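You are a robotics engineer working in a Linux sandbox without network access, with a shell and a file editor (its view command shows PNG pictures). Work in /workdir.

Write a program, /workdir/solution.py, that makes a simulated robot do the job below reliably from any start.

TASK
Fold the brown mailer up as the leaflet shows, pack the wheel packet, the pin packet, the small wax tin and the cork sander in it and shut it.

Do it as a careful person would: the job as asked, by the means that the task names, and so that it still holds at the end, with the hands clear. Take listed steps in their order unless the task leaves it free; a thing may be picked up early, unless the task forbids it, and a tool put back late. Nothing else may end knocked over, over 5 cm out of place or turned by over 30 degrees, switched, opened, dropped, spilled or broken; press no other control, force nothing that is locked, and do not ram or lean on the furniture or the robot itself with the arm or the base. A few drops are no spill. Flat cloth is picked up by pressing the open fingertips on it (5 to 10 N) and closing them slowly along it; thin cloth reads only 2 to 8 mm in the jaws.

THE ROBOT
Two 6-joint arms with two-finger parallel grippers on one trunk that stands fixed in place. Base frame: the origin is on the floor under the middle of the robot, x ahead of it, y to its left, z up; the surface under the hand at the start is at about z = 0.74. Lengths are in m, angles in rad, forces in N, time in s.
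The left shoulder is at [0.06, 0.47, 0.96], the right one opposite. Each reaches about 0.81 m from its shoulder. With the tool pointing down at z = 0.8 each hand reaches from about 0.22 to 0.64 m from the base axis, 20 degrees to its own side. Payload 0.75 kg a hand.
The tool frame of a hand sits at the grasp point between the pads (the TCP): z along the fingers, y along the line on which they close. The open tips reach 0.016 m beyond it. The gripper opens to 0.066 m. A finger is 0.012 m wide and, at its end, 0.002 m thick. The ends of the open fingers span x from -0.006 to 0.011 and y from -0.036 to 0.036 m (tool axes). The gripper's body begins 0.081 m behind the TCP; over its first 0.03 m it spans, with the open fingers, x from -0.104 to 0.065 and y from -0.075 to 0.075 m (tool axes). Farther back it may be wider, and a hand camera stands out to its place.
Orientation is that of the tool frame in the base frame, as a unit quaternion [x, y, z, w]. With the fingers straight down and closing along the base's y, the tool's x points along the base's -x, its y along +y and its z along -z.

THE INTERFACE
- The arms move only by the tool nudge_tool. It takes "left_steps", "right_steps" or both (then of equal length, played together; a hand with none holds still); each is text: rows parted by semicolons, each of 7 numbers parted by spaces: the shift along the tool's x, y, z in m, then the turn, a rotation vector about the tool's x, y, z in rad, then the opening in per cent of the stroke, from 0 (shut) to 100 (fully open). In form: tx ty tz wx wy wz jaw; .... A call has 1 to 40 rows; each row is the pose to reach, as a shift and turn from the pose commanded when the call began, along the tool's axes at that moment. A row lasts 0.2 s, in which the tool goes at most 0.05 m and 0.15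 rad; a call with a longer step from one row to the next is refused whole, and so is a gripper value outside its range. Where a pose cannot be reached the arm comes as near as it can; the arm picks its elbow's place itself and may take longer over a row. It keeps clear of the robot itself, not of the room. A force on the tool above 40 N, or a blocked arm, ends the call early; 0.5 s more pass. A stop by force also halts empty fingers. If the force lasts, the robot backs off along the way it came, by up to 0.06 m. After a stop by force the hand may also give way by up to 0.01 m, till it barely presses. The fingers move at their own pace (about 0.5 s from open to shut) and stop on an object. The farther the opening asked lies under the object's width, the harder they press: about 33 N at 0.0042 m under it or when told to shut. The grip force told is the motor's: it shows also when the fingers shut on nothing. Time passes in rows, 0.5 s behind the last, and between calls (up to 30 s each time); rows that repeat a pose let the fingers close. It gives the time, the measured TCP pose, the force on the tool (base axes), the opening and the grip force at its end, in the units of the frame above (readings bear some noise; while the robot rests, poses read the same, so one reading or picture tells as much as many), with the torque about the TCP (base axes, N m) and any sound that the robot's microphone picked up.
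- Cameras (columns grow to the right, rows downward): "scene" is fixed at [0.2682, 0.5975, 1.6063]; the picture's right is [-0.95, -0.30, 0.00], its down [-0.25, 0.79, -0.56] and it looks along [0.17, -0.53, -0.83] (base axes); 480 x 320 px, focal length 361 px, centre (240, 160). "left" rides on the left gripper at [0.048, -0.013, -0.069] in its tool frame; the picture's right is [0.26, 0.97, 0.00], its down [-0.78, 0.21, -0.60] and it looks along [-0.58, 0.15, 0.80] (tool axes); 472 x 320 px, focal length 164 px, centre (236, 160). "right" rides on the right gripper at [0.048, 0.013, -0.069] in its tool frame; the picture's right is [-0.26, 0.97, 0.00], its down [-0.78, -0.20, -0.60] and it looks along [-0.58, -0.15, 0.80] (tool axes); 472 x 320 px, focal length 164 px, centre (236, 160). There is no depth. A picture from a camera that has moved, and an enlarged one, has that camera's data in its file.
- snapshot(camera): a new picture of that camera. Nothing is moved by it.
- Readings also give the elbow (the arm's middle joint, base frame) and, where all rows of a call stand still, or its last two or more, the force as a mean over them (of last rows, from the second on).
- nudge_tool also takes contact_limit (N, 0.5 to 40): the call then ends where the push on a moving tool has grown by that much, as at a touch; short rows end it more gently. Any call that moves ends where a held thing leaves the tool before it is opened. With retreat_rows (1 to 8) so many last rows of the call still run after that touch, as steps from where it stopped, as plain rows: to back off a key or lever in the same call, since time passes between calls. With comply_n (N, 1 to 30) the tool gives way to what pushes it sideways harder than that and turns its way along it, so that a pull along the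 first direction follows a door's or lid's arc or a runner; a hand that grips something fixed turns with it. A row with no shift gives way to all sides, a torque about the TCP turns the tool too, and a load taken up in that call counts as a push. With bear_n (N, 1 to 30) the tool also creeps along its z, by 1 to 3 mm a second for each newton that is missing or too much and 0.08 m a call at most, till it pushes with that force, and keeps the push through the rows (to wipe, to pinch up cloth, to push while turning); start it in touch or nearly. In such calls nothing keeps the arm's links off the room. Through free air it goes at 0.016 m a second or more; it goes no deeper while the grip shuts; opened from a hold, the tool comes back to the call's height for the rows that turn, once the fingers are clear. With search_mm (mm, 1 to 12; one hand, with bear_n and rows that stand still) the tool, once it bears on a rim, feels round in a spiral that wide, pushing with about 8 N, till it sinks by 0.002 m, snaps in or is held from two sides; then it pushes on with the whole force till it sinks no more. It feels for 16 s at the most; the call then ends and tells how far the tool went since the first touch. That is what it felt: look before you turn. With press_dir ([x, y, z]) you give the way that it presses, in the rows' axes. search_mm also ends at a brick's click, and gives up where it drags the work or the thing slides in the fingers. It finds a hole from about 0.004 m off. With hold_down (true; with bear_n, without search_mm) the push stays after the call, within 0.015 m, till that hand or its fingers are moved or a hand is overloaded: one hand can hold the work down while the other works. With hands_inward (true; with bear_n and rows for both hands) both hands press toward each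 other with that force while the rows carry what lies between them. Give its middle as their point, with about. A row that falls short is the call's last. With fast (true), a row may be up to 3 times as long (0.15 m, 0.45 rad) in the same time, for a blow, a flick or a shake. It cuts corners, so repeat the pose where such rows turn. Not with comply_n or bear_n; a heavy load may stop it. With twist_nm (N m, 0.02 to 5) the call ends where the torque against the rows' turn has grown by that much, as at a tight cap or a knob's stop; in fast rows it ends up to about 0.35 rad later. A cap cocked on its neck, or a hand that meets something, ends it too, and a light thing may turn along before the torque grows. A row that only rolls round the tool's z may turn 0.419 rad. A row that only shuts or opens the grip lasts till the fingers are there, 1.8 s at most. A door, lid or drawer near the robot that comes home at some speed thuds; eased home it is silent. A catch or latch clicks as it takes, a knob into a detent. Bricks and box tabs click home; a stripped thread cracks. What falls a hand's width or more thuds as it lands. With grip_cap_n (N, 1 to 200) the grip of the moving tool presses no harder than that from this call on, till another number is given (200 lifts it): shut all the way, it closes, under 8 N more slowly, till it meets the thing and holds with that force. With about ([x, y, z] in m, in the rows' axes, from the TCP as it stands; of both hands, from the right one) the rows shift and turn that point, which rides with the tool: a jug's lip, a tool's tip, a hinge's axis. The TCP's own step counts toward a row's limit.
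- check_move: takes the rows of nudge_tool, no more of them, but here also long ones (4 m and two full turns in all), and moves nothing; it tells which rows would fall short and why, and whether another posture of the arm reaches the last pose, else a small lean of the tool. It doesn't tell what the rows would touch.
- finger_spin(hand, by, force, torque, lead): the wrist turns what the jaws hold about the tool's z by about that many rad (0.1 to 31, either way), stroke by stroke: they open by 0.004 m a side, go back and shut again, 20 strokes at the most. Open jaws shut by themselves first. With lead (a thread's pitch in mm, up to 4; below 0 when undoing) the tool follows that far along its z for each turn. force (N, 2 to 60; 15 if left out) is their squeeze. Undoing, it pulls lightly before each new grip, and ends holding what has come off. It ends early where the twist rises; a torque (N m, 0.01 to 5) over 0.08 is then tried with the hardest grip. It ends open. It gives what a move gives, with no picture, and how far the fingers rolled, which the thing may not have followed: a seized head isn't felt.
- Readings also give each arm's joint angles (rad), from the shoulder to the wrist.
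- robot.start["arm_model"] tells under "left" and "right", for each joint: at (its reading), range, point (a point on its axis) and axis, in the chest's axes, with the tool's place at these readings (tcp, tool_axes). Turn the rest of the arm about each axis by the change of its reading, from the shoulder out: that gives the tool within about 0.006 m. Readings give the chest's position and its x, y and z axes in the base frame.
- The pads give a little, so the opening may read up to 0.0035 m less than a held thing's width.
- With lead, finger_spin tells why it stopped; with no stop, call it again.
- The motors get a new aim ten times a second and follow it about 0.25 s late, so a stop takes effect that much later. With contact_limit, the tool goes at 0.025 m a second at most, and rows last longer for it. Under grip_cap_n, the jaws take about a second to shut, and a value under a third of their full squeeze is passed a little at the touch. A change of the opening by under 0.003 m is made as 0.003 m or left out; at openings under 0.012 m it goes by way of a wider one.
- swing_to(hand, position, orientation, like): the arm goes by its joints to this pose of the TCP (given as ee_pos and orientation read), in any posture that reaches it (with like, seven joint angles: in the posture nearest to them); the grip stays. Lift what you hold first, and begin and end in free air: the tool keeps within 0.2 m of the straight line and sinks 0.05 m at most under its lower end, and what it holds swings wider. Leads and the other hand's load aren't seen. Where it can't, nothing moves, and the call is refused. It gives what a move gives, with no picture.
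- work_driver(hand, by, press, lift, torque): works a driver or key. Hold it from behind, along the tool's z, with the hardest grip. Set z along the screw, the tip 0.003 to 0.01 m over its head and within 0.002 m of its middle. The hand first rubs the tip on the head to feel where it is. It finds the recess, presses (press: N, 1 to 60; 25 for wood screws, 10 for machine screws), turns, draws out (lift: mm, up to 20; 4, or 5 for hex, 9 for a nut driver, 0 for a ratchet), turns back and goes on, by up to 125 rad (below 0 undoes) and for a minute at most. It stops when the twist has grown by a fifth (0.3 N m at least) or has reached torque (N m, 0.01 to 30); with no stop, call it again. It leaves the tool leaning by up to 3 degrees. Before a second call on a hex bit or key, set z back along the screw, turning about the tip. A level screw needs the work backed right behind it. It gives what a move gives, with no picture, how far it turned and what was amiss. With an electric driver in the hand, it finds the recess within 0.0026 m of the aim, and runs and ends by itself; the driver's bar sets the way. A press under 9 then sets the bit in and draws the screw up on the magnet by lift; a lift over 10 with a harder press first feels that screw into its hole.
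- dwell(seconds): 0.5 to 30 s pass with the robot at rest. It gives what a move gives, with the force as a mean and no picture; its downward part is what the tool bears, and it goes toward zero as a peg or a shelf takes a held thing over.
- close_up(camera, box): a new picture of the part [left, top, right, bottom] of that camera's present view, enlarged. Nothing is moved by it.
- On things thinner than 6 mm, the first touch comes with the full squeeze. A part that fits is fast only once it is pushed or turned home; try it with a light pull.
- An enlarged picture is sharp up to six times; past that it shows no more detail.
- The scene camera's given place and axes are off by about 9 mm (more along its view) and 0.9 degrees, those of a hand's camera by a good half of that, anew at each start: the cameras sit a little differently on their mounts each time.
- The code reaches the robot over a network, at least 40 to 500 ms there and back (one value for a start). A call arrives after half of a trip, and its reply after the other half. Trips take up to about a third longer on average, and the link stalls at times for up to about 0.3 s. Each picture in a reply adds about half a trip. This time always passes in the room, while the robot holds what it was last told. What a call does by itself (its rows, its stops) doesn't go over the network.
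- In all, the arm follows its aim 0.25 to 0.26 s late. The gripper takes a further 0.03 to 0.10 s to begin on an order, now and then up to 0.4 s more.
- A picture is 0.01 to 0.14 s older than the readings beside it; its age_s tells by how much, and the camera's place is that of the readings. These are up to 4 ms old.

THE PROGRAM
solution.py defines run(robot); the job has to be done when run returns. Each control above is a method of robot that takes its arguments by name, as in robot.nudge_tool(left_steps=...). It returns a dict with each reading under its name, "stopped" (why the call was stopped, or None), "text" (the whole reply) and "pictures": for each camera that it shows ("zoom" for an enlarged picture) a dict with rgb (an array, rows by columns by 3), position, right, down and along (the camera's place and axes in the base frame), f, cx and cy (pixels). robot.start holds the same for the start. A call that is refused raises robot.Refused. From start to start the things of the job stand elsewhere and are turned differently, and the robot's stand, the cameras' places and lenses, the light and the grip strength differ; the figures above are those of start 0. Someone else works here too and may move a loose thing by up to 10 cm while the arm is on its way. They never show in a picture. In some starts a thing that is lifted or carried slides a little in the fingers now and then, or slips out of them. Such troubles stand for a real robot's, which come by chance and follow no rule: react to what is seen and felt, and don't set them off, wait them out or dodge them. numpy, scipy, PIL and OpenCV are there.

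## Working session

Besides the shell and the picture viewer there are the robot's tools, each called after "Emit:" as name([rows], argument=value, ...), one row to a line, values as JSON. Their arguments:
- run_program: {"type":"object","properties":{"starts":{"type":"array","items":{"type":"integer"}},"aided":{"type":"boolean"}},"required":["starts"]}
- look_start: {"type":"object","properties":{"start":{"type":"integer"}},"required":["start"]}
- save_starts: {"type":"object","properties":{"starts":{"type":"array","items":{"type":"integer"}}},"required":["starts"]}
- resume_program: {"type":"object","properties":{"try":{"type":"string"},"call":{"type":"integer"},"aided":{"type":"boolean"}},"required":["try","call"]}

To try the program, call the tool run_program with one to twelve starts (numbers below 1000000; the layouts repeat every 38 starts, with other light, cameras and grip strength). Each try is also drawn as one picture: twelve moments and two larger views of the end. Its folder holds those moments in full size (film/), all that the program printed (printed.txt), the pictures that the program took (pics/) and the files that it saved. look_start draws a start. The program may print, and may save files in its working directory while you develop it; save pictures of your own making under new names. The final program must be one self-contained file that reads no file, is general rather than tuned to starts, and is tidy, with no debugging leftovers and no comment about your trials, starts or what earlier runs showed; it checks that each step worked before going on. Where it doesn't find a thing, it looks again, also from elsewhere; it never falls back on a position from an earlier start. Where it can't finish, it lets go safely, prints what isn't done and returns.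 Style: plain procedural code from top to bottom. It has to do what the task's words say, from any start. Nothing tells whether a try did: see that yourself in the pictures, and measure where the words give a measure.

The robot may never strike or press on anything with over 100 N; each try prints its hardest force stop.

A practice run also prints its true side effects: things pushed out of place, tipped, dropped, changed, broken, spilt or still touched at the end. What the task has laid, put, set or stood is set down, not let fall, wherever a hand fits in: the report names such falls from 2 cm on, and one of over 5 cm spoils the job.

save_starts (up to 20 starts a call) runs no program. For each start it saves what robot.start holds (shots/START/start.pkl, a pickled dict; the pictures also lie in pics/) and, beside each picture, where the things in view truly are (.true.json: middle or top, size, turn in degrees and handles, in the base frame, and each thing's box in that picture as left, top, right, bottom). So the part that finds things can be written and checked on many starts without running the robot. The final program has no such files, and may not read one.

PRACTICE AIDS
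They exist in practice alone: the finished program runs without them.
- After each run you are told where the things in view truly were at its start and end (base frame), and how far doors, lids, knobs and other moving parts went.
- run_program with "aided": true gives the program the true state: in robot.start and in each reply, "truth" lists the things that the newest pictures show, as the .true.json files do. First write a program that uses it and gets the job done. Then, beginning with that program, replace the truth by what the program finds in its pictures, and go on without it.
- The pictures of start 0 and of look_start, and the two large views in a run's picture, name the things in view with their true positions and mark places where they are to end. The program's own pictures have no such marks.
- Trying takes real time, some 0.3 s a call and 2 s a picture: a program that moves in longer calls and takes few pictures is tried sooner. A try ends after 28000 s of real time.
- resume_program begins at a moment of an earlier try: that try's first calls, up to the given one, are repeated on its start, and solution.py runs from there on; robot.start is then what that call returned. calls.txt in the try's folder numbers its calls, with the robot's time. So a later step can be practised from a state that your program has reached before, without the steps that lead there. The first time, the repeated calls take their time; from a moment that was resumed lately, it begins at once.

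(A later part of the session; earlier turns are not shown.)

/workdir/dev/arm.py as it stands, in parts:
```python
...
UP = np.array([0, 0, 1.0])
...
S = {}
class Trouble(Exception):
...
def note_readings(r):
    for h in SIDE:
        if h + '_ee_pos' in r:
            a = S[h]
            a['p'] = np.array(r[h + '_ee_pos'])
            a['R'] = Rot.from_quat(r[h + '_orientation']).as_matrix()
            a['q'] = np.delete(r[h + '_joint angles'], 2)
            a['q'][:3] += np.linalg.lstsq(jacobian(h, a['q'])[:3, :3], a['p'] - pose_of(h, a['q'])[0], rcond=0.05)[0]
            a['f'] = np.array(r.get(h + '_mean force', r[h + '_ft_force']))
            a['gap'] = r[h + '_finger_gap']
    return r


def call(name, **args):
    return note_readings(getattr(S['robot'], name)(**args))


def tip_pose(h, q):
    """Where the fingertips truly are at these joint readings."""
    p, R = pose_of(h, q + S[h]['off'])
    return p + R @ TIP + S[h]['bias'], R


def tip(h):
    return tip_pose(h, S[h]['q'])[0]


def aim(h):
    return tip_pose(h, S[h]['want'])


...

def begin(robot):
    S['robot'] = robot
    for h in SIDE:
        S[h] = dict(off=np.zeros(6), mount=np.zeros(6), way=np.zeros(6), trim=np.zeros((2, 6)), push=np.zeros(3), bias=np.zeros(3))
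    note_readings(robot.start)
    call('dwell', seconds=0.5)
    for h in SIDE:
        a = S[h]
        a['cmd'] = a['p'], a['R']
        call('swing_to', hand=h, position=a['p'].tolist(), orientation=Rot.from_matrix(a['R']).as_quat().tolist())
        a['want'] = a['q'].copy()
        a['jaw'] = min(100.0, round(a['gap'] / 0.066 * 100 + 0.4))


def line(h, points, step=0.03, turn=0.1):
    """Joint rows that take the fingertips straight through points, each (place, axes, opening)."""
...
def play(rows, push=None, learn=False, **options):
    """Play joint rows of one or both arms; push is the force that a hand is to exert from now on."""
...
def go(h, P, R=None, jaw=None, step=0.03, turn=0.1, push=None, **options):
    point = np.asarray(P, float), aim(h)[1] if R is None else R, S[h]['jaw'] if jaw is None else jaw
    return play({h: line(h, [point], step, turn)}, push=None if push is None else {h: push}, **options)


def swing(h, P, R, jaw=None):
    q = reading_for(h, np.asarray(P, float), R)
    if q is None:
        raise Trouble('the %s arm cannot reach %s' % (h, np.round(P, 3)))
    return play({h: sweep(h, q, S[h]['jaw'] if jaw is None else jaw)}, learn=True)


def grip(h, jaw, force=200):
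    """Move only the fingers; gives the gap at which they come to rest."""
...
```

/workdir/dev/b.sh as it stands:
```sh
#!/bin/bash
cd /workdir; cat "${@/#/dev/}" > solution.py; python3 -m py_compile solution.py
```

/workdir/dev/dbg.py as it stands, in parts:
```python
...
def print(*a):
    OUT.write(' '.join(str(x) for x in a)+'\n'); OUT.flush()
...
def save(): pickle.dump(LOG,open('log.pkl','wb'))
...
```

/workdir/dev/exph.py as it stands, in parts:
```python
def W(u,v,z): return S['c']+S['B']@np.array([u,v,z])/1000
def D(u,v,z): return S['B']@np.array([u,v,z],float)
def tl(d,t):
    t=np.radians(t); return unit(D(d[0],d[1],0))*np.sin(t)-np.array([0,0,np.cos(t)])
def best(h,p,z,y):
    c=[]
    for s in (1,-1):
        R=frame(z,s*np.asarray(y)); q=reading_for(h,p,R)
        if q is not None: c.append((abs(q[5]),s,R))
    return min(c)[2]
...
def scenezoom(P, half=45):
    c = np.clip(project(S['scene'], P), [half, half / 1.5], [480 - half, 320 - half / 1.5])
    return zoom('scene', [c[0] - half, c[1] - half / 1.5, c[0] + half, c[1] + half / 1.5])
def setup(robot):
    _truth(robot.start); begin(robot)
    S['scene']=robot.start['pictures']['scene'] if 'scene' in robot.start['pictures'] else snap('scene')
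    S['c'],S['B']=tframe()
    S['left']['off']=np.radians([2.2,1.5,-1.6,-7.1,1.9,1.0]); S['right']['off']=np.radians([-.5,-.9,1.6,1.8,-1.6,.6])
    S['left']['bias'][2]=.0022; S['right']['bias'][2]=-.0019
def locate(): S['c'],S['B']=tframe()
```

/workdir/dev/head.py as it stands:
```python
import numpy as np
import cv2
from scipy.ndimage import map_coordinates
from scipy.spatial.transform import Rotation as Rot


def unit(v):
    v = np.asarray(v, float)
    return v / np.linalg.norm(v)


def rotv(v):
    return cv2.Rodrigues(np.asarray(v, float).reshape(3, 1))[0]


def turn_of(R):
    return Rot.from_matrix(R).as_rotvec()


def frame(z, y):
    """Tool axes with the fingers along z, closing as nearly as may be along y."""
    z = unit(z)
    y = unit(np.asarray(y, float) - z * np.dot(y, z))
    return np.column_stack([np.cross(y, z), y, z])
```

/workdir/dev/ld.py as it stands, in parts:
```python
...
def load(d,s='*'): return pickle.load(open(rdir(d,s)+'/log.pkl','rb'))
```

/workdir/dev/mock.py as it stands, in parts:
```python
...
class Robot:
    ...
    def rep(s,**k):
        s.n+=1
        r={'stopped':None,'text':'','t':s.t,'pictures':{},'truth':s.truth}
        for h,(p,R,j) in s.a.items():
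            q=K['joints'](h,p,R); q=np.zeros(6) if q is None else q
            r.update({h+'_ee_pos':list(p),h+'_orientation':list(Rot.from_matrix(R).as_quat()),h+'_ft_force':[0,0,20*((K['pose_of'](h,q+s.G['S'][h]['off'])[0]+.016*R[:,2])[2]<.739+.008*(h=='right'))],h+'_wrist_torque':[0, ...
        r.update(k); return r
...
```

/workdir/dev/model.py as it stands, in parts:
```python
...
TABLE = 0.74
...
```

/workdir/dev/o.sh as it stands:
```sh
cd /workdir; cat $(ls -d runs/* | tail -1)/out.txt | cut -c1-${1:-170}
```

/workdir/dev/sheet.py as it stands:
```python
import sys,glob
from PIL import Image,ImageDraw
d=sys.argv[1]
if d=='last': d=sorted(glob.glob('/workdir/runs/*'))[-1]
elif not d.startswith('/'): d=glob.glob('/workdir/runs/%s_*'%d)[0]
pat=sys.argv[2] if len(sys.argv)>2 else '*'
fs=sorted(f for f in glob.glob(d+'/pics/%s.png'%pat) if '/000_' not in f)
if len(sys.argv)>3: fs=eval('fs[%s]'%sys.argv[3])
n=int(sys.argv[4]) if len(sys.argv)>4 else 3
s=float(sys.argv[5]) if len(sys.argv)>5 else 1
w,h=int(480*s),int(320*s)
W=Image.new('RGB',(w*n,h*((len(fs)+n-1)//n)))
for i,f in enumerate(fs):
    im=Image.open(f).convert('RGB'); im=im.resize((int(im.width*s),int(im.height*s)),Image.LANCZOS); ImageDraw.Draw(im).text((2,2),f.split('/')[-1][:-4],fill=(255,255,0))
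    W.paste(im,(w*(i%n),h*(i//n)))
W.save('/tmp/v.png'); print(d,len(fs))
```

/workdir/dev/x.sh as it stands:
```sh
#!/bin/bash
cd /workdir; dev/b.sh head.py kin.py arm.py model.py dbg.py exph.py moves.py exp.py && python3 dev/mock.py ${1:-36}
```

View /tmp/v.png

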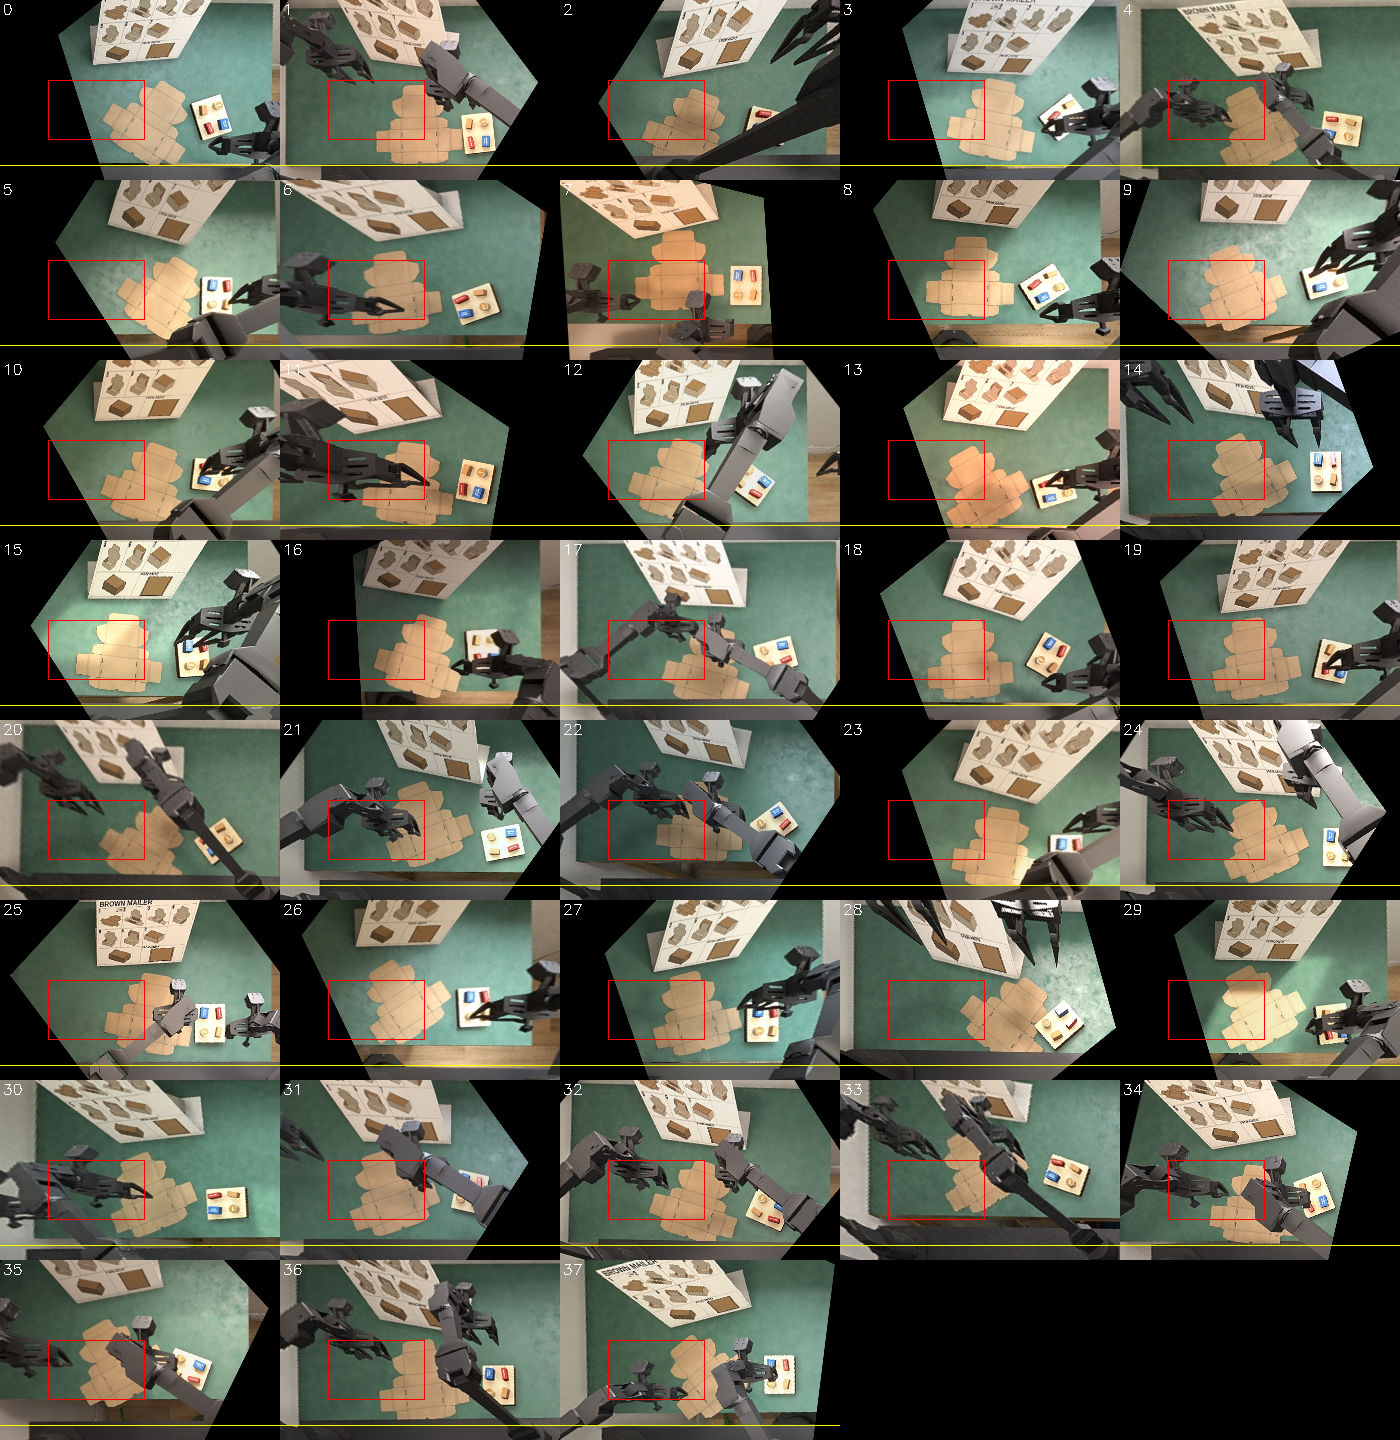

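```bash
cd /workdir; python3 - <<'E'
import re
s=open('dev/arm.py').read()
s=s.replace('''        a = S[h]
        a['cmd'] = a['p'], a['R']
        call('swing_to', hand=h, position=a['p'].tolist(), orientation=Rot.from_matrix(a['R']).as_quat().tolist())
        a['want'] = a['q'].copy()
        a['jaw'] = min(100.0, round(a['gap'] / 0.066 * 100 + 0.4))
''','''        settle(h)
        S[h]['jaw'] = min(100.0, round(S[h]['gap'] / 0.066 * 100 + 0.4))
''').replace('''def begin(robot):''','''def settle(h):
    """Command the pose that the arm reads, so that the command is known again."""
    a = S[h]
    a['cmd'] = a['p'], a['R']
    call('swing_to', hand=h, position=a['p'].tolist(), orientation=Rot.from_matrix(a['R']).as_quat().tolist())
    a['want'] = a['q'].copy()


def begin(robot):''')
open('dev/arm.py','w').write(s)
E
cat > dev/moves.py <<'E'


def land(h, P, above=0.006, force=6):
    """Lower the fingertips onto whatever lies at P until they press lightly."""
    go(h, P + UP * (above + 0.012), step=0.015, learn=True)
    go(h, P + UP * above, step=0.006, learn=True)
    free = S[h]['f'][2]
    for z in np.arange(above - 0.0015, -0.012, -0.0015):
        go(h, P + UP * z)
        if S[h]['f'][2] - free > force:
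            return
    raise Trouble('the %s hand felt nothing where the mailer should lie' % h)


def pinch_roll(edge, inward, length, roll=56, h='left', lump=None):
    """Raise a flat panel: one finger presses just behind its crease, the other takes its edge, and the hand rolls."""
    d = D(*inward, 0)
    axis = np.cross(UP, d)
    P = W(*edge, 1.3) + d * (0.033 - min(0.004, (0.063 - length / 1000) / 2))
    R = best(h, P, tl(inward, 2), d)
    if lump is not None and R[:, 0] @ D(*lump, 0) > 0: R = R @ rotv([0, 0, np.pi])
    swing(h, P + UP * 0.08, R, 100)
    land(h, P); rep('landed')
    P = tip(h)
    pivot = P + d * (S[h]['gap'] / 2 + 0.001)
    def pose(a):
        M = rotv(axis * np.radians(a))
        return pivot + M @ (P - pivot), M @ R, 60
    grip(h, 60, 8); rep('pinched')
    for a in (0.5, 1, 1.5, 2.5):
        play({h: line(h, [pose(a)])}, push={h: -10 * UP}); grip(h, 60, 8); rep('ease')
    for a0, a1 in ((2.5, 10), (10, 30), (30, roll)):
        play({h: line(h, [pose(a) for a in np.linspace(a0, a1, 9)[1:]])}, push={h: -10 * UP}); rep('rolled')
    go(h, aim(h)[0] + UP * 0.05 + d * 0.01, step=0.015); rep('off')


def wall_pose(crease, inward, r, lean, angle, back=0, gap=0, sign=1):
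    """The hand on a panel at this angle, its tips r mm from the crease, turned back about the outer tip."""
    d = D(*inward, 0)
    a, lean, back = np.radians([angle, lean, back])
    radial, normal = -d * np.cos(a) + UP * np.sin(a), d * np.sin(a) + UP * np.cos(a)
    z = -np.cos(lean) * radial - np.sin(lean) * np.cross(UP, d)
    y, z = np.cos(back) * normal - np.sin(back) * z, np.cos(back) * z + np.sin(back) * normal
    P = W(*crease, 1.5) + radial * r / 1000
    if gap:
        P = P - normal * 0.0015 + y * gap / 2000
    return P, frame(z, sign * y), min(100, gap / 0.66)


def take_wall(wall, first, sign, h='left', back=0.035):
    P, R, _ = wall_pose(*wall, first, sign=sign)
    swing(h, P - R[:, 2] * back + UP * 0.06, R, 95)
    go(h, P - R[:, 2] * back, step=0.01, learn=True)
    go(h, P, step=0.006); rep('at edge')
    grip(h, 0, 25); rep('gripped')
    if not 0.001 < S[h]['gap'] < 0.008: raise Trouble('missed')


def roll_wall(wall, first, last, sign, h='left'):
    play({h: line(h, [wall_pose(*wall, a, sign=sign) for a in np.linspace(first, last, int(abs(last - first) / 4) + 2)[1:]])}); rep('roll')


def press_over(wall, last, sign, h='left'):
    """Fold a gripped panel flat over its crease, so that it springs back upright."""
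    for a, back, gap in ((5, 13, 13), (10, 31, 18), (16, 50, 26), (22, 65, 32), (29, 77, 34), (36, 88, 34), (180 - last, 98, 34), (186 - last, 104, 34)):
        go(h, *wall_pose(*wall, last + a, back, gap, sign), turn=0.06, step=0.004); rep('press')
    P, R = aim(h)
    P0 = wall_pose(*wall, 180)[0]
    play({h: line(h, [(P + wall_pose(*wall, a)[0] - P0, R, 52) for a in (170, 150, 130, 110, 95)], step=0.006)}); rep('let up')
    go(h, aim(h)[0] + UP * 0.06); rep('off')


def carry(c1, yaw1, h='left', **options):
    """Move the hand so that the mailer, held by it, comes to this place and heading."""
    P, R = aim(h)
    c0, B0 = S['c'], S['B']
    c1 = np.array([*c1, TABLE])
    turn = turn_of(rotv([0, 0, np.radians(yaw1)]) @ B0.T)
    points = [(c0 + (c1 - c0) * s + rotv(turn * s) @ (P - c0), rotv(turn * s) @ R, S[h]['jaw']) for s in np.linspace(0, 1, 9)[1:]]
    play({h: line(h, points, step=0.01, turn=0.05)}, **options)
    S['c'], S['B'] = c1, rotv(turn) @ B0


def drag(at, c1, yaw1, h='left'):
    P = W(*at, 3)
    swing(h, P + UP * 0.08, best(h, P, -UP, D(0, 1, 0)), 100)
    land(h, P, force=4); rep('on')
    carry(c1, yaw1, bear_n=6); rep('dragged')
    go(h, aim(h)[0] + UP * 0.06); settle(h)
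E
cat > dev/exp.py <<'E'
def run(robot):
    setup(robot)
    try:
        swing('right',np.array([.35,-.35,.9]),radial('right',np.array([.35,-.35,.9]),0))
        drag((-186,0),(.32,.22),-70); locate(); print(S['c'],TR['brown mailer']['yaw'])
        for _ in range(3):
            pinch_roll((-102,111.7),(0,-1),55.2); locate()
            if TR['back']['now']>14: break
        scenezoom(W(0,0,30),80)
        wall=((-105,56.5),(0,-1),36,-45)
        sign=1 if wall_pose(*wall,90)[1][2,0]<0 else -1
        take_wall(wall,46,sign); scenezoom(W(0,0,30),80)
        roll_wall(wall,46,90,sign)
        carry((.42,.36),-90); rep('carried'); scenezoom(W(0,0,30),80)
        roll_wall(wall,90,135,sign); scenezoom(W(0,0,30),80)
        press_over(wall,135,sign); locate(); scenezoom(W(0,0,30),80)
    finally:
        save()
E
dev/x.sh 36; python3 - <<'E'
import pickle
s=pickle.load(open('/workdir/shots/36/start.pkl','rb'))
print([j['range'] for j in s['arm_model']['left']['joints']] if 'joints' in s['arm_model']['left'] else s['arm_model']['left'])
E
```

```text
call 14 left {'platform'} [0.26  0.393 0.76 ] [ 0.34  0.18  2.65  0.12  0.27 -0.86]
call 48 left {'limit', 'jump'} [0.453 0.5   0.78 ] [-0.52  0.63  2.22  1.66  1.    2.51]
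call 52 left {'limit', 'jump'} [0.449 0.485 0.791] [-0.3   0.47  2.    0.76  0.82 -2.99]
ok 36 60 calls 92 s
{'at': [0.94702, 0.48642, 0.0, 1.09729, -0.00105, 1.57272, 0.94544], 'range': [[-3.05433, 3.05433], [-1.81514, 1.22173], [0.0, 0.0], [0.03491, 3.10669], [-3.05433, 3.05433], [-1.8326, 2.19911], [-3.05433, 3.05433]], 'point': [[0.06, 0.47, -0.048], [0.06, 0.47, 0.0], [0.06, 0.47, 0.0], [0.1727, 0.3134, 0.2374], [0.2895, 0.1511, 0.2348], [0.3479, 0.0699, 0.2335], [0.347, 0.0713, 0.1287]], 'axis': [[0.0, 0.0, -1.0], [0.8117, 0.5841, 0.0], [0.0, 0.0, 0.0], [0.8117, 0.5841, 0.0], [-0.584, 0.8116, 0.013], [0.8117, 0.5841, 0.001], [0.0079, -0.0127, 0.9999]], 'slides': [False, False, False, False, False, False, False], 'tcp': [0.3464, 0.0725, 0.0338], 'tool_axes': [[-1.0, 0.0007, 0.0071], [0.0008, 0.9999, 0.0127], [-0.0071, 0.0127, -0.9999]]}
```

```bash
cd /workdir; sed -i 's/wall=((-105,56.5),(0,-1),36,-45)/wall=((-118,56.5),(0,-1),34,-45)/; s/\[1\]\[2,0\]<0 else/[1][2,0]>0 else/; s/drag((-186,0),(.32,.22),-70)/drag((-186,0),(.32,.22),-100)/; s/(wall,46/(wall,47/g; s/135,sign/133,sign/g' dev/exp.py; dev/x.sh 36
```

```text
ok 36 61 calls 94 s
```

Emit:
run_program(starts=[36], aided=true)

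```text
start 36: the program crashed; ended at 144 s after 91 calls; force stops 0; side effects: none; picture: runs/025_start36/film.png
truly, at the start (base frame, m): brown mailer middle [0.33, 0.13, 0.741], turned -84.0 degrees; wheel packet middle [0.423, -0.206, 0.765], turned -6.0 degrees; brown mailer inside top [0.334, 0.13, 0.743], turned -84.0 degrees; pin packet middle [0.421, -0.278, 0.765], turned 7.0 degrees; small wax tin middle [0.329, -0.206, 0.765], turned -90.0 degrees; cork sander middle [0.329, -0.278, 0.765], turned -12.0 degrees; goods board middle [0.375, -0.24, 0.748], turned -90.0 degrees; brown mailer right outer wall middle [0.343, 0.008, 0.741], turned to -0.0 degrees (shut 90.0, open 0.0); brown mailer right back ear middle [0.426, 0.024, 0.741], turned to 0.0 degrees (shut 90.0, open 0.0); brown mailer back wall middle [0.416, 0.139, 0.741], turned to -0.0 degrees (shut 90.0, open 0.0); brown mailer right wall top middle [0.346, -0.024, 0.741], turned to 0.0 degrees (shut 90.0, open 0.0); brown mailer right front ear middle [0.258, 0.007, 0.741], turned to -0.0 degrees (shut 90.0, open 0.0); brown mailer front wall middle [0.246, 0.121, 0.741], turned to 0.0 degrees (shut 90.0, open 0.0); brown mailer right inner wall middle [0.35, -0.056, 0.741], turned to 0.0 degrees (shut 90.0, open 0.0); brown mailer right lid wing middle [0.51, 0.045, 0.741], turned to 0.0 degrees (shut 90.0, open 0.0); brown mailer lid middle [0.499, 0.147, 0.741], turned to -0.0 degrees (shut 90.0, open 0.0)
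truly, at the end (base frame, m): brown mailer middle [0.301, 0.209, 0.741], turned -90.0 degrees; wheel packet middle [0.423, -0.206, 0.765], turned -6.0 degrees; brown mailer inside top [0.305, 0.209, 0.743], turned -90.0 degrees; pin packet middle [0.421, -0.278, 0.765], turned 7.0 degrees; small wax tin middle [0.329, -0.206, 0.765], turned -90.0 degrees; cork sander middle [0.329, -0.278, 0.765], turned -12.0 degrees; brown mailer left back ear middle [0.386, 0.323, 0.741], turned to 0.0 degrees (shut 90.0, open 0.0); brown mailer left lid wing middle [0.472, 0.312, 0.742], turned to 0.0 degrees (shut 90.0, open 0.0); brown mailer left outer wall middle [0.301, 0.331, 0.742], turned to 0.0 degrees (shut 90.0, open 0.0); brown mailer left wall top middle [0.301, 0.363, 0.742], turned to -0.0 degrees (shut 90.0, open 0.0); brown mailer left inner wall middle [0.301, 0.395, 0.742], turned to 0.1 degrees (shut 90.0, open 0.0); brown mailer back wall middle [0.387, 0.209, 0.741], turned to -0.0 degrees (shut 90.0, open 0.0); brown mailer lid middle [0.471, 0.209, 0.741], turned to 0.0 degrees (shut 90.0, open 0.0); brown mailer left front ear middle [0.217, 0.323, 0.742], turned to 0.1 degrees (shut 90.0, open 0.0); goods board middle [0.375, -0.24, 0.748], turned -90.0 degrees; brown mailer tuck flap middle [0.551, 0.209, 0.741], turned to -0.0 degrees (shut 90.0, open 0.0)
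truly, parts that move: brown mailer right outer wall turns from 90 (shut) to 0 (open) degrees: -0 at the start, -0 to -0 on the way, -0 at the end; brown mailer right back ear turns from 90 (shut) to 0 (open) degrees: 0 at the start, 0 to 0 on the way, 0 at the end; brown mailer back wall turns from 90 (shut) to 0 (open) degrees: -0 at the start, -0 to 0.1 on the way, -0 at the end; brown mailer right wall top turns from 90 (shut) to 0 (open) degrees: 0 at the start, 0 to 0 on the way, 0 at the end; brown mailer right front ear turns from 90 (shut) to 0 (open) degrees: -0 at the start, -0 to -0 on the way, -0 at the end; brown mailer front wall turns from 90 (shut) to 0 (open) degrees: 0 at the start, 0 to 0.1 on the way, 0.1 at the end; brown mailer right inner wall turns from 90 (shut) to 0 (open) degrees: 0 at the start, 0 to 0 on the way, 0 at the end; brown mailer right lid wing turns from 90 (shut) to 0 (open) degrees: 0 at the start, 0 to 0 on the way, 0 at the end
Traceback (most recent call last):
  File "solution.py", line 459, in run
    take_wall(wall,47,sign); scenezoom(W(0,0,30),80)
    ~~~~~~~~~^^^^^^^^^^^^^^
  File "solution.py", line 414, in take_wall
    if not 0.001 < S[h]['gap'] < 0.008: raise Trouble('missed')
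                                        ^^^^^^^^^^^^^^^^^^^^^^^
<run_path>.Trouble: missed
```

```bash
cd /workdir; dev/o.sh; python3 dev/sheet.py last '*' 0:12 3 .9
```

```text
#13 on l [-185.5    0.3    2.6] F [-1. -2. 12.] g65.9 | box [0. 0. 2.] -84.0 0 
#14 dragged l [-183.1    0.7    1.7] F [ 3. -5.  8.] g65.9 | box [12. 12.  1.] -96.0 0 
[0.33  0.207 0.74 ] -96.0
#23 landed l [-102.8   81.5    0.3] F [-2. -6.  9.] g65.9 | box [0. 0. 1.] -96.0 0 
#25 pinched l [-101.4   84.7    1. ] F [-0. -1.  3.] g39.8 | box [ 1. -8.  2.] -97.0 0 
#27 ease l [-103.1   80.     1. ] F [ 2.  6. -0.] g39.5 | box [ -1. -12.   2.] -97.0 0 
#29 ease l [-103.6   79.4    1.4] F [ 2.  6. -1.] g39.3 | box [ -1. -13.   2.] -96.0 0 
#31 ease l [-103.6   79.3    1.3] F [1. 3. 3.] g39.5 | box [ -1. -13.   2.] -96.0 0 
#33 ease l [-103.5   79.3    1.8] F [ 2.  6. -0.] g39.1 | box [ -1. -13.   2.] -96.0 0 
#34 rolled l [-104.5   77.2    4.4] F [ 2.  6. -2.] g39.2 | box [ -2. -14.   1.] -96.0 0 
#35 rolled l [-106.6   73.1   13.7] F [ 1.  4. -3.] g39.3 | box [ -2. -14.   1.] -96.0 0 
#36 rolled l [-105.8   62.9   23.9] F [1. 1. 2.] g39.3 | box [ -2. -14.   1.] -96.0 0 
#37 off l [-100.8   58.    81. ] F [ 2.  4. -5.] g39.3 | box [ -2. -14.   1.] -96.0 0 
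#46 landed l [-101.4   83.1    0.4] F [-1.  1. 13.] g65.9 | box [0. 0. 1.] -96.0 0 
#48 pinched l [-101.4   82.     0.1] F [-0. -1. 15.] g61.5 | box [-0.  2.  2.] -96.0 0 
#52 ease l [-102.4   80.5    1.1] F [ 1.  4. -1.] g38.5 | box [ 3. -8.  2.] -93.0 0 
#54 ease l [-102.1   81.1    1. ] F [-2. -8. 11.] g39.3 | box [ 3. -8.  2.] -93.0 0 
#56 ease l [-102.2   80.9    1.5] F [ 1.  5. -0.] g38.6 | box [ 4. -7.  2.] -93.0 0 
#58 ease l [-102.1   80.8    1.8] F [ 2.  6. -2.] g38.5 | box [ 4. -7.  2.] -93.0 0 
#59 rolled l [-103.4   78.6    4.7] F [ 1.  5. -2.] g38.6 | box [ 3. -8.  1.] -93.0 0 
#60 rolled l [-103.3   74.7   15.5] F [ 2.  5. -4.] g38.6 | box [ 3. -8.  1.] -93.0 0 
#61 rolled l [-104.5   63.3   21.3] F [1. 3. 1.] g38.6 | box [ 2. -8.  1.] -93.0 0 
#62 off l [-99.3  57.8  81.6] F [ 2.  4. -5.] g38.6 | box [ 2. -8.  1.] -93.0 0 
#71 landed l [-101.6   83.2    0.5] F [-1.  1. 10.] g65.5 | box [0. 0. 1.] -93.0 0 
#73 pinched l [-101.3   82.4    0.3] F [-1. -1. 12.] g61.0 | box [-0.  2.  2.] -93.0 0 
#75 ease l [-103.    81.6    1.5] F [ 2.  5. -3.] g39.8 | box [ 3. -6.  1.] -90.0 0 
#77 ease l [-103.3   81.6    1.3] F [1. 5. 4.] g39.6 | box [ 3. -6.  2.] -90.0 0 
#79 ease l [-103.2   81.5    1.7] F [ 1.  5. -1.] g39.5 | box [ 3. -6.  2.] -90.0 0 
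#81 ease l [-103.3   81.3    2.3] F [ 1.  5. -1.] g39.6 | box [ 3. -6.  1.] -90.0 0 
#82 rolled l [-103.4   79.8    5.2] F [ 1.  5. -4.] g39.6 | box [ 3. -7.  1.] -90.0 0 
#83 rolled l [-103.1   75.    14.7] F [ 3.  4. -3.] g39.6 | box [ 2. -7.  1.] -90.0 0 
#84 rolled l [-104.2   64.2   20.5] F [2. 3. 1.] g39.6 | box [ 0. -7.  1.] -90.0 0 
#85 off l [-100.1   60.7   81.9] F [ 3.  2. -5.] g39.6 | box [ 0. -7.  1.] -90.0 0 
#90 at edge l [-118.9   81.4   26.4] F [-0.  2.  2.] g62.6 | box [0. 0. 1.] -90.0 0 
#91 gripped l [-118.2   80.6   26.2] F [-0.  1.  2.] g0.0 | box [0. 0. 1.] -90.0 0 
/workdir/runs/025_start36 1
```

```bash
cd /workdir; python3 - <<'E'
s=open('dev/moves.py').read()
a=s.index('def pinch_roll'); b=s.index('def wall_pose')
s=s[:a]+'''def pinch_roll(edge, inward, length, roll=56, h='left', lump=None, tilt=1.2, probe=False):
    """Raise a flat panel: one finger presses just behind its crease, the other takes its edge, and the hand rolls."""
    d = D(*inward, 0)
    axis = np.cross(UP, d)
    P = W(*edge, 1.5) + d * (0.033 - min(0.004, (0.063 - length / 1000) / 2))
    R = best(h, P, -UP, d)
    if lump is not None and R[:, 0] @ D(*lump, 0) > 0: R = R @ rotv([0, 0, np.pi])
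    pivot = P + d * 0.033
    def pose(a, jaw=60):
        M = rotv(axis * np.radians(a))
        return pivot + M @ (P - pivot), M @ R, jaw
    def bear(points, n=12):
        play({h: line(h, points)}, bear_n=n, press_dir=(S[h]['cmd'][1].T @ -UP).tolist())
        T, M = tip_pose(h, S[h]['q']); y = M[:, 1] * np.sign(M[:, 1] @ d) * S[h]['gap'] / 2
        print('   A', np.round(S['B'].T @ (T - y - S['c']) * 1000, 1), 'B', np.round(S['B'].T @ (T + y - S['c']) * 1000, 1))
    swing(h, P + UP * 0.08, R, 100)
    P0, R0, _ = pose(-tilt)
    go(h, P0 + UP * 0.02, R0, step=0.015, learn=True)
    go(h, P0 + UP * 0.004, step=0.006, learn=True)
    if probe:
        for a in (-5, -4, -3, -2, -1, 0, 1):
            bear([pose(a, 100)] * 3)
    bear([pose(-tilt, 100)] * 3); rep('landed')
    bear([pose(-tilt)] * 6); rep('pinched')
    for a0, a1 in ((-tilt, 2), (2, 10), (10, 30), (30, roll)):
        bear([pose(a) for a in np.linspace(a0, a1, 9)[1:]]); rep('rolled')
    go(h, aim(h)[0] + UP * 0.05 + d * 0.01, step=0.015); settle(h); rep('off')


'''+s[b:]
s=s.replace("    swing(h, P + UP * 0.08, R, 100)\n    P0,","    swing(h, P + UP * 0.08, R, 100); grip(h, 100, 6)\n    P0,")
open('dev/moves.py','w').write(s)
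E
sed -i 's/pinch_roll((-102,111.7),(0,-1),55.2)/pinch_roll((-102,111.7),(0,-1),55.2,probe=_==0)/' dev/exp.py; dev/x.sh 36
```

```text
ok 36 59 calls 96 s
```

Emit:
run_program(starts=[36], aided=true)

```text
start 36: the program crashed; ended at 117 s after 64 calls; force stops 0; side effects: none; picture: runs/026_start36/film.png
truly, at the start (base frame, m): brown mailer middle [0.33, 0.13, 0.741], turned -84.0 degrees; wheel packet middle [0.423, -0.206, 0.765], turned -6.0 degrees; brown mailer inside top [0.334, 0.13, 0.743], turned -84.0 degrees; pin packet middle [0.421, -0.278, 0.765], turned 7.0 degrees; small wax tin middle [0.329, -0.206, 0.765], turned -90.0 degrees; cork sander middle [0.329, -0.278, 0.765], turned -12.0 degrees; goods board middle [0.375, -0.24, 0.748], turned -90.0 degrees; brown mailer right outer wall middle [0.343, 0.008, 0.741], turned to -0.0 degrees (shut 90.0, open 0.0); brown mailer right back ear middle [0.426, 0.024, 0.741], turned to 0.0 degrees (shut 90.0, open 0.0); brown mailer back wall middle [0.416, 0.139, 0.741], turned to -0.0 degrees (shut 90.0, open 0.0); brown mailer right wall top middle [0.346, -0.024, 0.741], turned to 0.0 degrees (shut 90.0, open 0.0); brown mailer right front ear middle [0.258, 0.007, 0.741], turned to -0.0 degrees (shut 90.0, open 0.0); brown mailer front wall middle [0.246, 0.121, 0.741], turned to 0.0 degrees (shut 90.0, open 0.0); brown mailer right inner wall middle [0.35, -0.056, 0.741], turned to 0.0 degrees (shut 90.0, open 0.0); brown mailer right lid wing middle [0.51, 0.045, 0.741], turned to 0.0 degrees (shut 90.0, open 0.0); brown mailer lid middle [0.499, 0.147, 0.741], turned to -0.0 degrees (shut 90.0, open 0.0)
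truly, at the end (base frame, m): brown mailer middle [0.38, 0.306, 0.742], turned -72.0 degrees; wheel packet middle [0.423, -0.206, 0.765], turned -6.0 degrees; brown mailer inside top [0.384, 0.307, 0.743], turned -72.0 degrees; pin packet middle [0.421, -0.278, 0.765], turned 7.0 degrees; small wax tin middle [0.329, -0.206, 0.765], turned -90.0 degrees; cork sander middle [0.329, -0.278, 0.765], turned -12.0 degrees; brown mailer left back ear middle [0.423, 0.441, 0.742], turned to 0.2 degrees (shut 90.0, open 0.0); brown mailer left outer wall middle [0.341, 0.422, 0.743], turned to 2.9 degrees (shut 90.0, open 0.0); brown mailer left lid wing middle [0.509, 0.458, 0.742], turned to 0.7 degrees (shut 90.0, open 0.0); brown mailer left wall top middle [0.331, 0.453, 0.745], turned to -0.3 degrees (shut 90.0, open 0.0); brown mailer left inner wall middle [0.321, 0.483, 0.746], turned to -0.2 degrees (shut 90.0, open 0.0); brown mailer back wall middle [0.461, 0.333, 0.742], turned to 0.0 degrees (shut 90.0, open 0.0); brown mailer lid middle [0.541, 0.36, 0.742], turned to -0.1 degrees (shut 90.0, open 0.0); brown mailer left front ear middle [0.264, 0.388, 0.742], turned to 0.4 degrees (shut 90.0, open 0.0); goods board middle [0.375, -0.24, 0.748], turned -90.0 degrees; brown mailer tuck flap middle [0.617, 0.385, 0.742], turned to 0.0 degrees (shut 90.0, open 0.0)
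truly, parts that move: brown mailer right outer wall turns from 90 (shut) to 0 (open) degrees: -0 at the start, -0 to 0.1 on the way, 0.1 at the end; brown mailer right back ear turns from 90 (shut) to 0 (open) degrees: 0 at the start, 0 to 1.1 on the way, 1.1 at the end; brown mailer back wall turns from 90 (shut) to 0 (open) degrees: -0 at the start, -0.2 to 1.2 on the way, 0 at the end; brown mailer right wall top turns from 90 (shut) to 0 (open) degrees: 0 at the start, 0 to 0.9 on the way, 0.8 at the end; brown mailer right front ear turns from 90 (shut) to 0 (open) degrees: -0 at the start, -0 to 0.2 on the way, 0.2 at the end; brown mailer front wall turns from 90 (shut) to 0 (open) degrees: 0 at the start, 0 to 0.5 on the way, 0.5 at the end; brown mailer right inner wall turns from 90 (shut) to 0 (open) degrees: 0 at the start, 0 to 0 on the way, 0 at the end; brown mailer right lid wing turns from 90 (shut) to 0 (open) degrees: 0 at the start, 0 to 1.4 on the way, 1.3 at the end
Traceback (most recent call last):
  File "solution.py", line 466, in run
    take_wall(wall,47,sign); scenezoom(W(0,0,30),80)
    ~~~~~~~~~^^^^^^^^^^^^^^
  File "solution.py", line 421, in take_wall
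    if not 0.001 < S[h]['gap'] < 0.008: raise Trouble('missed')
                                        ^^^^^^^^^^^^^^^^^^^^^^^
<run_path>.Trouble: missed
```

```bash
cd /workdir; dev/o.sh; python3 dev/sheet.py last '*' 0:12 3 .9
```

```text
#12 on l [-185.7    0.4    2.8] F [-2. -2.  6.] g65.9 | box [0. 0. 2.] -84.0 0 
#13 dragged l [-182.4    1.2    1.9] F [ 4. -5.  9.] g65.9 | box [12. 12.  2.] -96.0 0 
[0.329 0.207 0.74 ] -96.0
   A [-100.9  117.1   -2.1] B [-100.6   54.2    2.7]
   A [-100.6  116.9   -1.9] B [-100.2   52.6    1.8]
   A [-100.   119.2   -0.9] B [-100.2   53.4    1.3]
   A [-99.5 119.3   0.4] B [-100.    53.5    1.2]
   A [-99.4 119.5   1.1] B [-100.    53.6    1.3]
   A [-99.3 119.7   2.9] B [-99.8  53.8   1.5]
   A [-99.4 119.7   4.1] B [-99.8  53.9   1.5]
   A [-99.9 119.8   1. ] B [-100.1   53.9    1.3]
#27 landed l [-100.    86.9    1.1] F [-2. -7. 18.] g65.9 | box [-1. -0.  2.] -97.0 0 wingL=1
   A [-100.   113.9    0.5] B [-99.9  54.8   1.3]
#28 pinched l [-100.    84.3    0.9] F [ 2.  1. 15.] g59.1 | box [-0.  1.  2.] -97.0 0 wingL=1
   A [-98.2 109.1   3.7] B [-98.4  63.3   1.3]
#29 rolled l [-98.3  86.2   2.5] F [ 0. -2. 14.] g45.8 | box [0. 8. 2.] -97.0 0 wingL=1
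   A [-97.2 106.6   9.7] B [-97.3  68.5   1.9]
#30 rolled l [-97.3  87.6   5.8] F [-1. -0. 14.] g38.9 | box [ 1. 12.  2.] -98.0 0 wingL=1
   A [-95.4 105.9  25.4] B [-95.1  72.8   4.2]
#31 rolled l [-95.2  89.3  14.8] F [-0.  4.  4.] g39.3 | box [ 1. 13.  2.] -98.0 0 wingL=1
   A [-93.4  88.6  35.4] B [-92.8  68.5   3.2]
#32 rolled l [-93.1  78.6  19.3] F [ 4.  5. 15.] g37.9 | box [ 1. 13.  2.] -98.0 0 wingL=1
#34 off l [-100.    57.1   53.9] F [-0. -0.  3.] g40.7 | box [-2.  8.  1.] -96.0 0 wingL=1
   A [-101.3  117.3   -0.1] B [-101.4   51.4    0.9]
#39 landed l [-101.4   84.4    0.4] F [ -4. -10.  21.] g65.9 | box [0. 0. 2.] -96.0 0 wingL=1
   A [-100.2  113.3    0.2] B [-100.8   53.4    1.2]
#40 pinched l [-100.5   83.3    0.7] F [-2. -4. 10.] g59.9 | box [1. 2. 2.] -96.0 0 wingL=1
   A [-97.3 107.    3.8] B [-97.7  66.3   1.3]
#41 rolled l [-97.5  86.6   2.5] F [-1. -2.  7.] g40.7 | box [ 4. 13.  2.] -97.0 0 wingL=1
   A [-97.  107.1   9.7] B [-97.2  67.4   1.7]
#42 rolled l [-97.1  87.3   5.7] F [-0.  0. 14.] g40.5 | box [ 4. 14.  2.] -97.0 0 wingL=1
   A [-95.8 105.3  24.9] B [-95.3  72.4   4.1]
#43 rolled l [-95.5  88.9  14.5] F [-0.  4.  6.] g38.9 | box [ 3. 15.  2.] -97.0 0 wingL=1
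   A [-92.9  87.4  34. ] B [-92.6  67.4   2.4]
#44 rolled l [-92.8  77.4  18.2] F [ 3.  4. 16.] g37.4 | box [ 3. 13.  2.] -97.0 0 wingL=1
#46 off l [-99.5  56.7  51.8] F [-1. -1.  2.] g40.2 | box [-4. -9. 29.] -97.0 7 outerL=-5 wingL=1
   A [-101.4  118.5    0.7] B [-101.2   53.7    1. ]
#51 landed l [-101.3   86.1    0.8] F [ -3. -10.  19.] g64.8 | box [-97.  44.   1.] -71.0 0 earBR=1 outerL=2 topR=1 wingR=1
   A [-101.2  114.8    1.3] B [-101.2   58.8    1.6]
#52 pinched l [-101.2   86.8    1.4] F [-2. -5. 11.] g56.0 | box [-97.  44.   2.] -71.0 0 earBR=1 outerL=2 topR=1 wingR=1
   A [-100.3  106.1    3.3] B [-100.5   64.9    1.4]
#53 rolled l [-100.4   85.5    2.3] F [-0.  1. 13.] g41.3 | box [-96.  46.   1.] -71.0 0 earBR=1 outerL=2 topR=1 wingR=1
   A [-99.6 105.9   9.4] B [-99.8  65.4   1.6]
#54 rolled l [-99.7  85.7   5.5] F [-1. -2. 15.] g41.2 | box [-96.  46.   1.] -71.0 0 earBR=1 outerL=2 topR=1 wingR=1
   A [-98.1 105.   25. ] B [-97.6  71.5   4. ]
#55 rolled l [-97.9  88.2  14.5] F [-2.  2.  6.] g39.5 | box [-96.  49.   1.] -71.0 0 earBR=1 outerL=2 topR=1
   A [-96.   87.7  35. ] B [-95.4  67.5   3. ]
#56 rolled l [-95.7  77.6  19. ] F [ 2.  6. 13.] g37.8 | box [-96.  48.   1.] -71.0 0 earBR=1 outerL=3 topR=1
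#58 off l [-100.2   55.6   52.6] F [ 1. -0.  3.] g40.5 | box [-99.  40.   2.] -72.0 0 earBR=1 outerL=3 topR=1
#63 at edge l [-117.7   78.3   26.6] F [-2.  2.  2.] g62.4 | box [0. 0. 2.] -72.0 0 outerL=3
#64 gripped l [-117.    77.3   25.6] F [-0.  2.  1.] g0.0 | box [0. 0. 2.] -72.0 0 outerL=3
/workdir/runs/026_start36 1
```

```bash
cd /workdir; python3 - <<'E'
import json,glob,numpy as np
seen={}
for f in glob.glob('shots/36/pics/*.true.json')+glob.glob('shots/8/pics/*.true.json')+glob.glob('shots/1/pics/*.true.json'):
    T=json.load(open(f))['things']; m=[t for t in T if t['name']=='brown mailer']
    if not m: continue
    for t in T:
        if 'mailer' in t['name'] and t['name'] not in seen:
            seen[t['name']]=1; print({k:v for k,v in t.items() if k not in('box','pixels')})
E
```

```text
{'name': 'brown mailer', 'centre': [0.33, 0.13, 0.741], 'size': [0.186, 0.113, 0.003], 'yaw': -84.0, 'tilt': 0, 'foot_top_z': [0.74, 0.743]}
{'name': 'brown mailer inside', 'top': [0.334, 0.13, 0.743], 'size': [0.142, 0.086], 'yaw': -84.0}
{'name': 'brown mailer right outer wall', 'centre': [0.343, 0.008, 0.741], 'moves': 'turns', 'axis': [-0.99, -0.1, 0.0], 'pivot': [0.34, 0.037, 0.741], 'now': -0.0, 'shut_open': [90.0, 0.0]}
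{'name': 'brown mailer right back ear', 'centre': [0.426, 0.024, 0.741], 'handles': [[0.424, 0.005, 0.741]], 'moves': 'turns', 'axis': [-0.99, -0.1, 0.0], 'pivot': [0.425, 0.049, 0.741], 'now': 0.0, 'shut_open': [90.0, 0.0]}
{'name': 'brown mailer back wall', 'centre': [0.416, 0.139, 0.741], 'moves': 'turns', 'axis': [0.1, -0.99, 0.0], 'pivot': [0.387, 0.136, 0.741], 'now': -0.0, 'shut_open': [90.0, 0.0]}
{'name': 'brown mailer right wall top', 'centre': [0.346, -0.024, 0.741], 'moves': 'turns', 'axis': [-0.99, -0.1, 0.0], 'pivot': [0.346, -0.021, 0.741], 'now': 0.0, 'shut_open': [90.0, 0.0]}
{'name': 'brown mailer right front ear', 'centre': [0.258, 0.007, 0.741], 'handles': [[0.264, -0.012, 0.741]], 'moves': 'turns', 'axis': [-0.99, -0.1, 0.0], 'pivot': [0.254, 0.032, 0.741], 'now': -0.0, 'shut_open': [90.0, 0.0]}
{'name': 'brown mailer front wall', 'centre': [0.246, 0.121, 0.741], 'moves': 'turns', 'axis': [-0.1, 0.99, 0.0], 'pivot': [0.274, 0.124, 0.741], 'now': 0.0, 'shut_open': [90.0, 0.0]}
{'name': 'brown mailer right inner wall', 'centre': [0.35, -0.056, 0.741], 'handles': [[0.352, -0.076, 0.741]], 'moves': 'turns', 'axis': [-0.99, -0.1, 0.0], 'pivot': [0.347, -0.027, 0.741], 'now': 0.0, 'shut_open': [90.0, 0.0]}
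{'name': 'brown mailer right lid wing', 'centre': [0.51, 0.045, 0.741], 'handles': [[0.524, 0.026, 0.741]], 'moves': 'turns', 'axis': [-0.99, -0.1, 0.0], 'pivot': [0.506, 0.066, 0.741], 'now': 0.0, 'shut_open': [90.0, 0.0]}
{'name': 'brown mailer lid', 'centre': [0.499, 0.147, 0.741], 'moves': 'turns', 'axis': [0.1, -0.99, 0.0], 'pivot': [0.444, 0.142, 0.741], 'now': -0.0, 'shut_open': [90.0, 0.0]}
{'name': 'brown mailer left front ear', 'centre': [0.359, 0.361, 0.741], 'handles': [[0.364, 0.38, 0.741]], 'moves': 'turns', 'axis': [1.0, -0.03, 0.0], 'pivot': [0.356, 0.336, 0.741], 'now': -0.0, 'shut_open': [90.0, 0.0]}
{'name': 'brown mailer left outer wall', 'centre': [0.444, 0.366, 0.741], 'moves': 'turns', 'axis': [1.0, -0.03, 0.0], 'pivot': [0.443, 0.337, 0.741], 'now': -0.0, 'shut_open': [90.0, 0.0]}
{'name': 'brown mailer left lid wing', 'centre': [0.478, 0.321, 0.741], 'handles': [[0.49, 0.341, 0.741]], 'moves': 'turns', 'axis': [1.0, 0.02, 0.0], 'pivot': [0.476, 0.299, 0.741], 'now': 0.0, 'shut_open': [90.0, 0.0]}
{'name': 'brown mailer left back ear', 'centre': [0.392, 0.33, 0.741], 'handles': [[0.388, 0.35, 0.741]], 'moves': 'turns', 'axis': [1.0, 0.02, 0.0], 'pivot': [0.395, 0.305, 0.741], 'now': 0.0, 'shut_open': [90.0, 0.0]}
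{'name': 'brown mailer tuck flap', 'centre': [0.56, 0.219, 0.741], 'handles': [[0.577, 0.22, 0.741]], 'moves': 'turns', 'axis': [0.02, -1.0, 0.0], 'pivot': [0.534, 0.219, 0.741], 'now': -0.0, 'shut_open': [90.0, 0.0]}
{'name': 'brown mailer left wall top', 'centre': [0.307, 0.368, 0.741], 'moves': 'turns', 'axis': [1.0, 0.02, 0.0], 'pivot': [0.307, 0.365, 0.741], 'now': 0.0, 'shut_open': [90.0, 0.0]}
```

```bash
cd /workdir
cat > dev/exp.py <<'E'
def test(u,v,t,n):
    h='left'; d=D(0,1,0); axis=np.cross(UP,d); pivot=W(u,v,3); P=pivot-d*.031; R=best(h,P,-UP,d)
    def pose(a,dz=0):
        M=rotv(axis*np.radians(a)); return pivot+M@(P-pivot)+UP*dz,M@R,94
    swing(h,*pose(t,.05)); go(h,*pose(t,.012),step=.01,learn=True)
    land(h,pose(t)[0],force=5)
    play({h:line(h,[pose(t,-.002)]*6)},bear_n=n,press_dir=(S[h]['cmd'][1].T@-UP).tolist())
    T,M=tip_pose(h,S[h]['q']); y=M[:,1]*np.sign(M[:,1]@d)*S[h]['gap']/2; locate()
    print(u,v,t,n,'B',np.round(S['B'].T@(T+y-S['c'])*1000,1),np.round(S[h]['f']))
    go(h,aim(h)[0]+UP*.04,step=.01); rep('   off'); settle(h)
    if TR['brown mailer']['centre'][2]>.746: call('dwell',seconds=10); rep('   wait')
    locate()
def run(robot):
    setup(robot)
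    try:
        swing('right',np.array([.35,-.35,.9]),radial('right',np.array([.35,-.35,.9]),0))
        test(-30,0,8,12); test(-30,0,52,15); test(-30,0,52,25)
        for v in (-53,-55,-56.5,-58): test(-30,v,8,12)
        for v in (-50,-52,-54,-56,-58): test(-30,v,52,15)
    finally:
        save()
E
dev/x.sh 36
```

```text
Traceback (most recent call last):
  File "/workdir/dev/mock.py", line 58, in <module>
    r=Robot(int(st)); r.G={}; exec(compile(open('/workdir/solution.py').read(),'/workdir/solution.py','exec'),r.G); r.G['run'](r); print('ok',st,r.n,'calls',round(r.t),'s')
                                                                                                                    ~~~~~~~~~~^^^
  File "/workdir/solution.py", line 471, in run
    test(-30,0,8,12); test(-30,0,52,15); test(-30,0,52,25)
                      ~~~~^^^^^^^^^^^^^
  File "/workdir/solution.py", line 460, in test
    land(h,pose(t)[0],force=5)
    ~~~~^^^^^^^^^^^^^^^^^^^^^^
  File "/workdir/solution.py", line 370, in land
    raise Trouble('the %s hand felt nothing where the mailer should lie' % h)
Trouble: the left hand felt nothing where the mailer should lie
```

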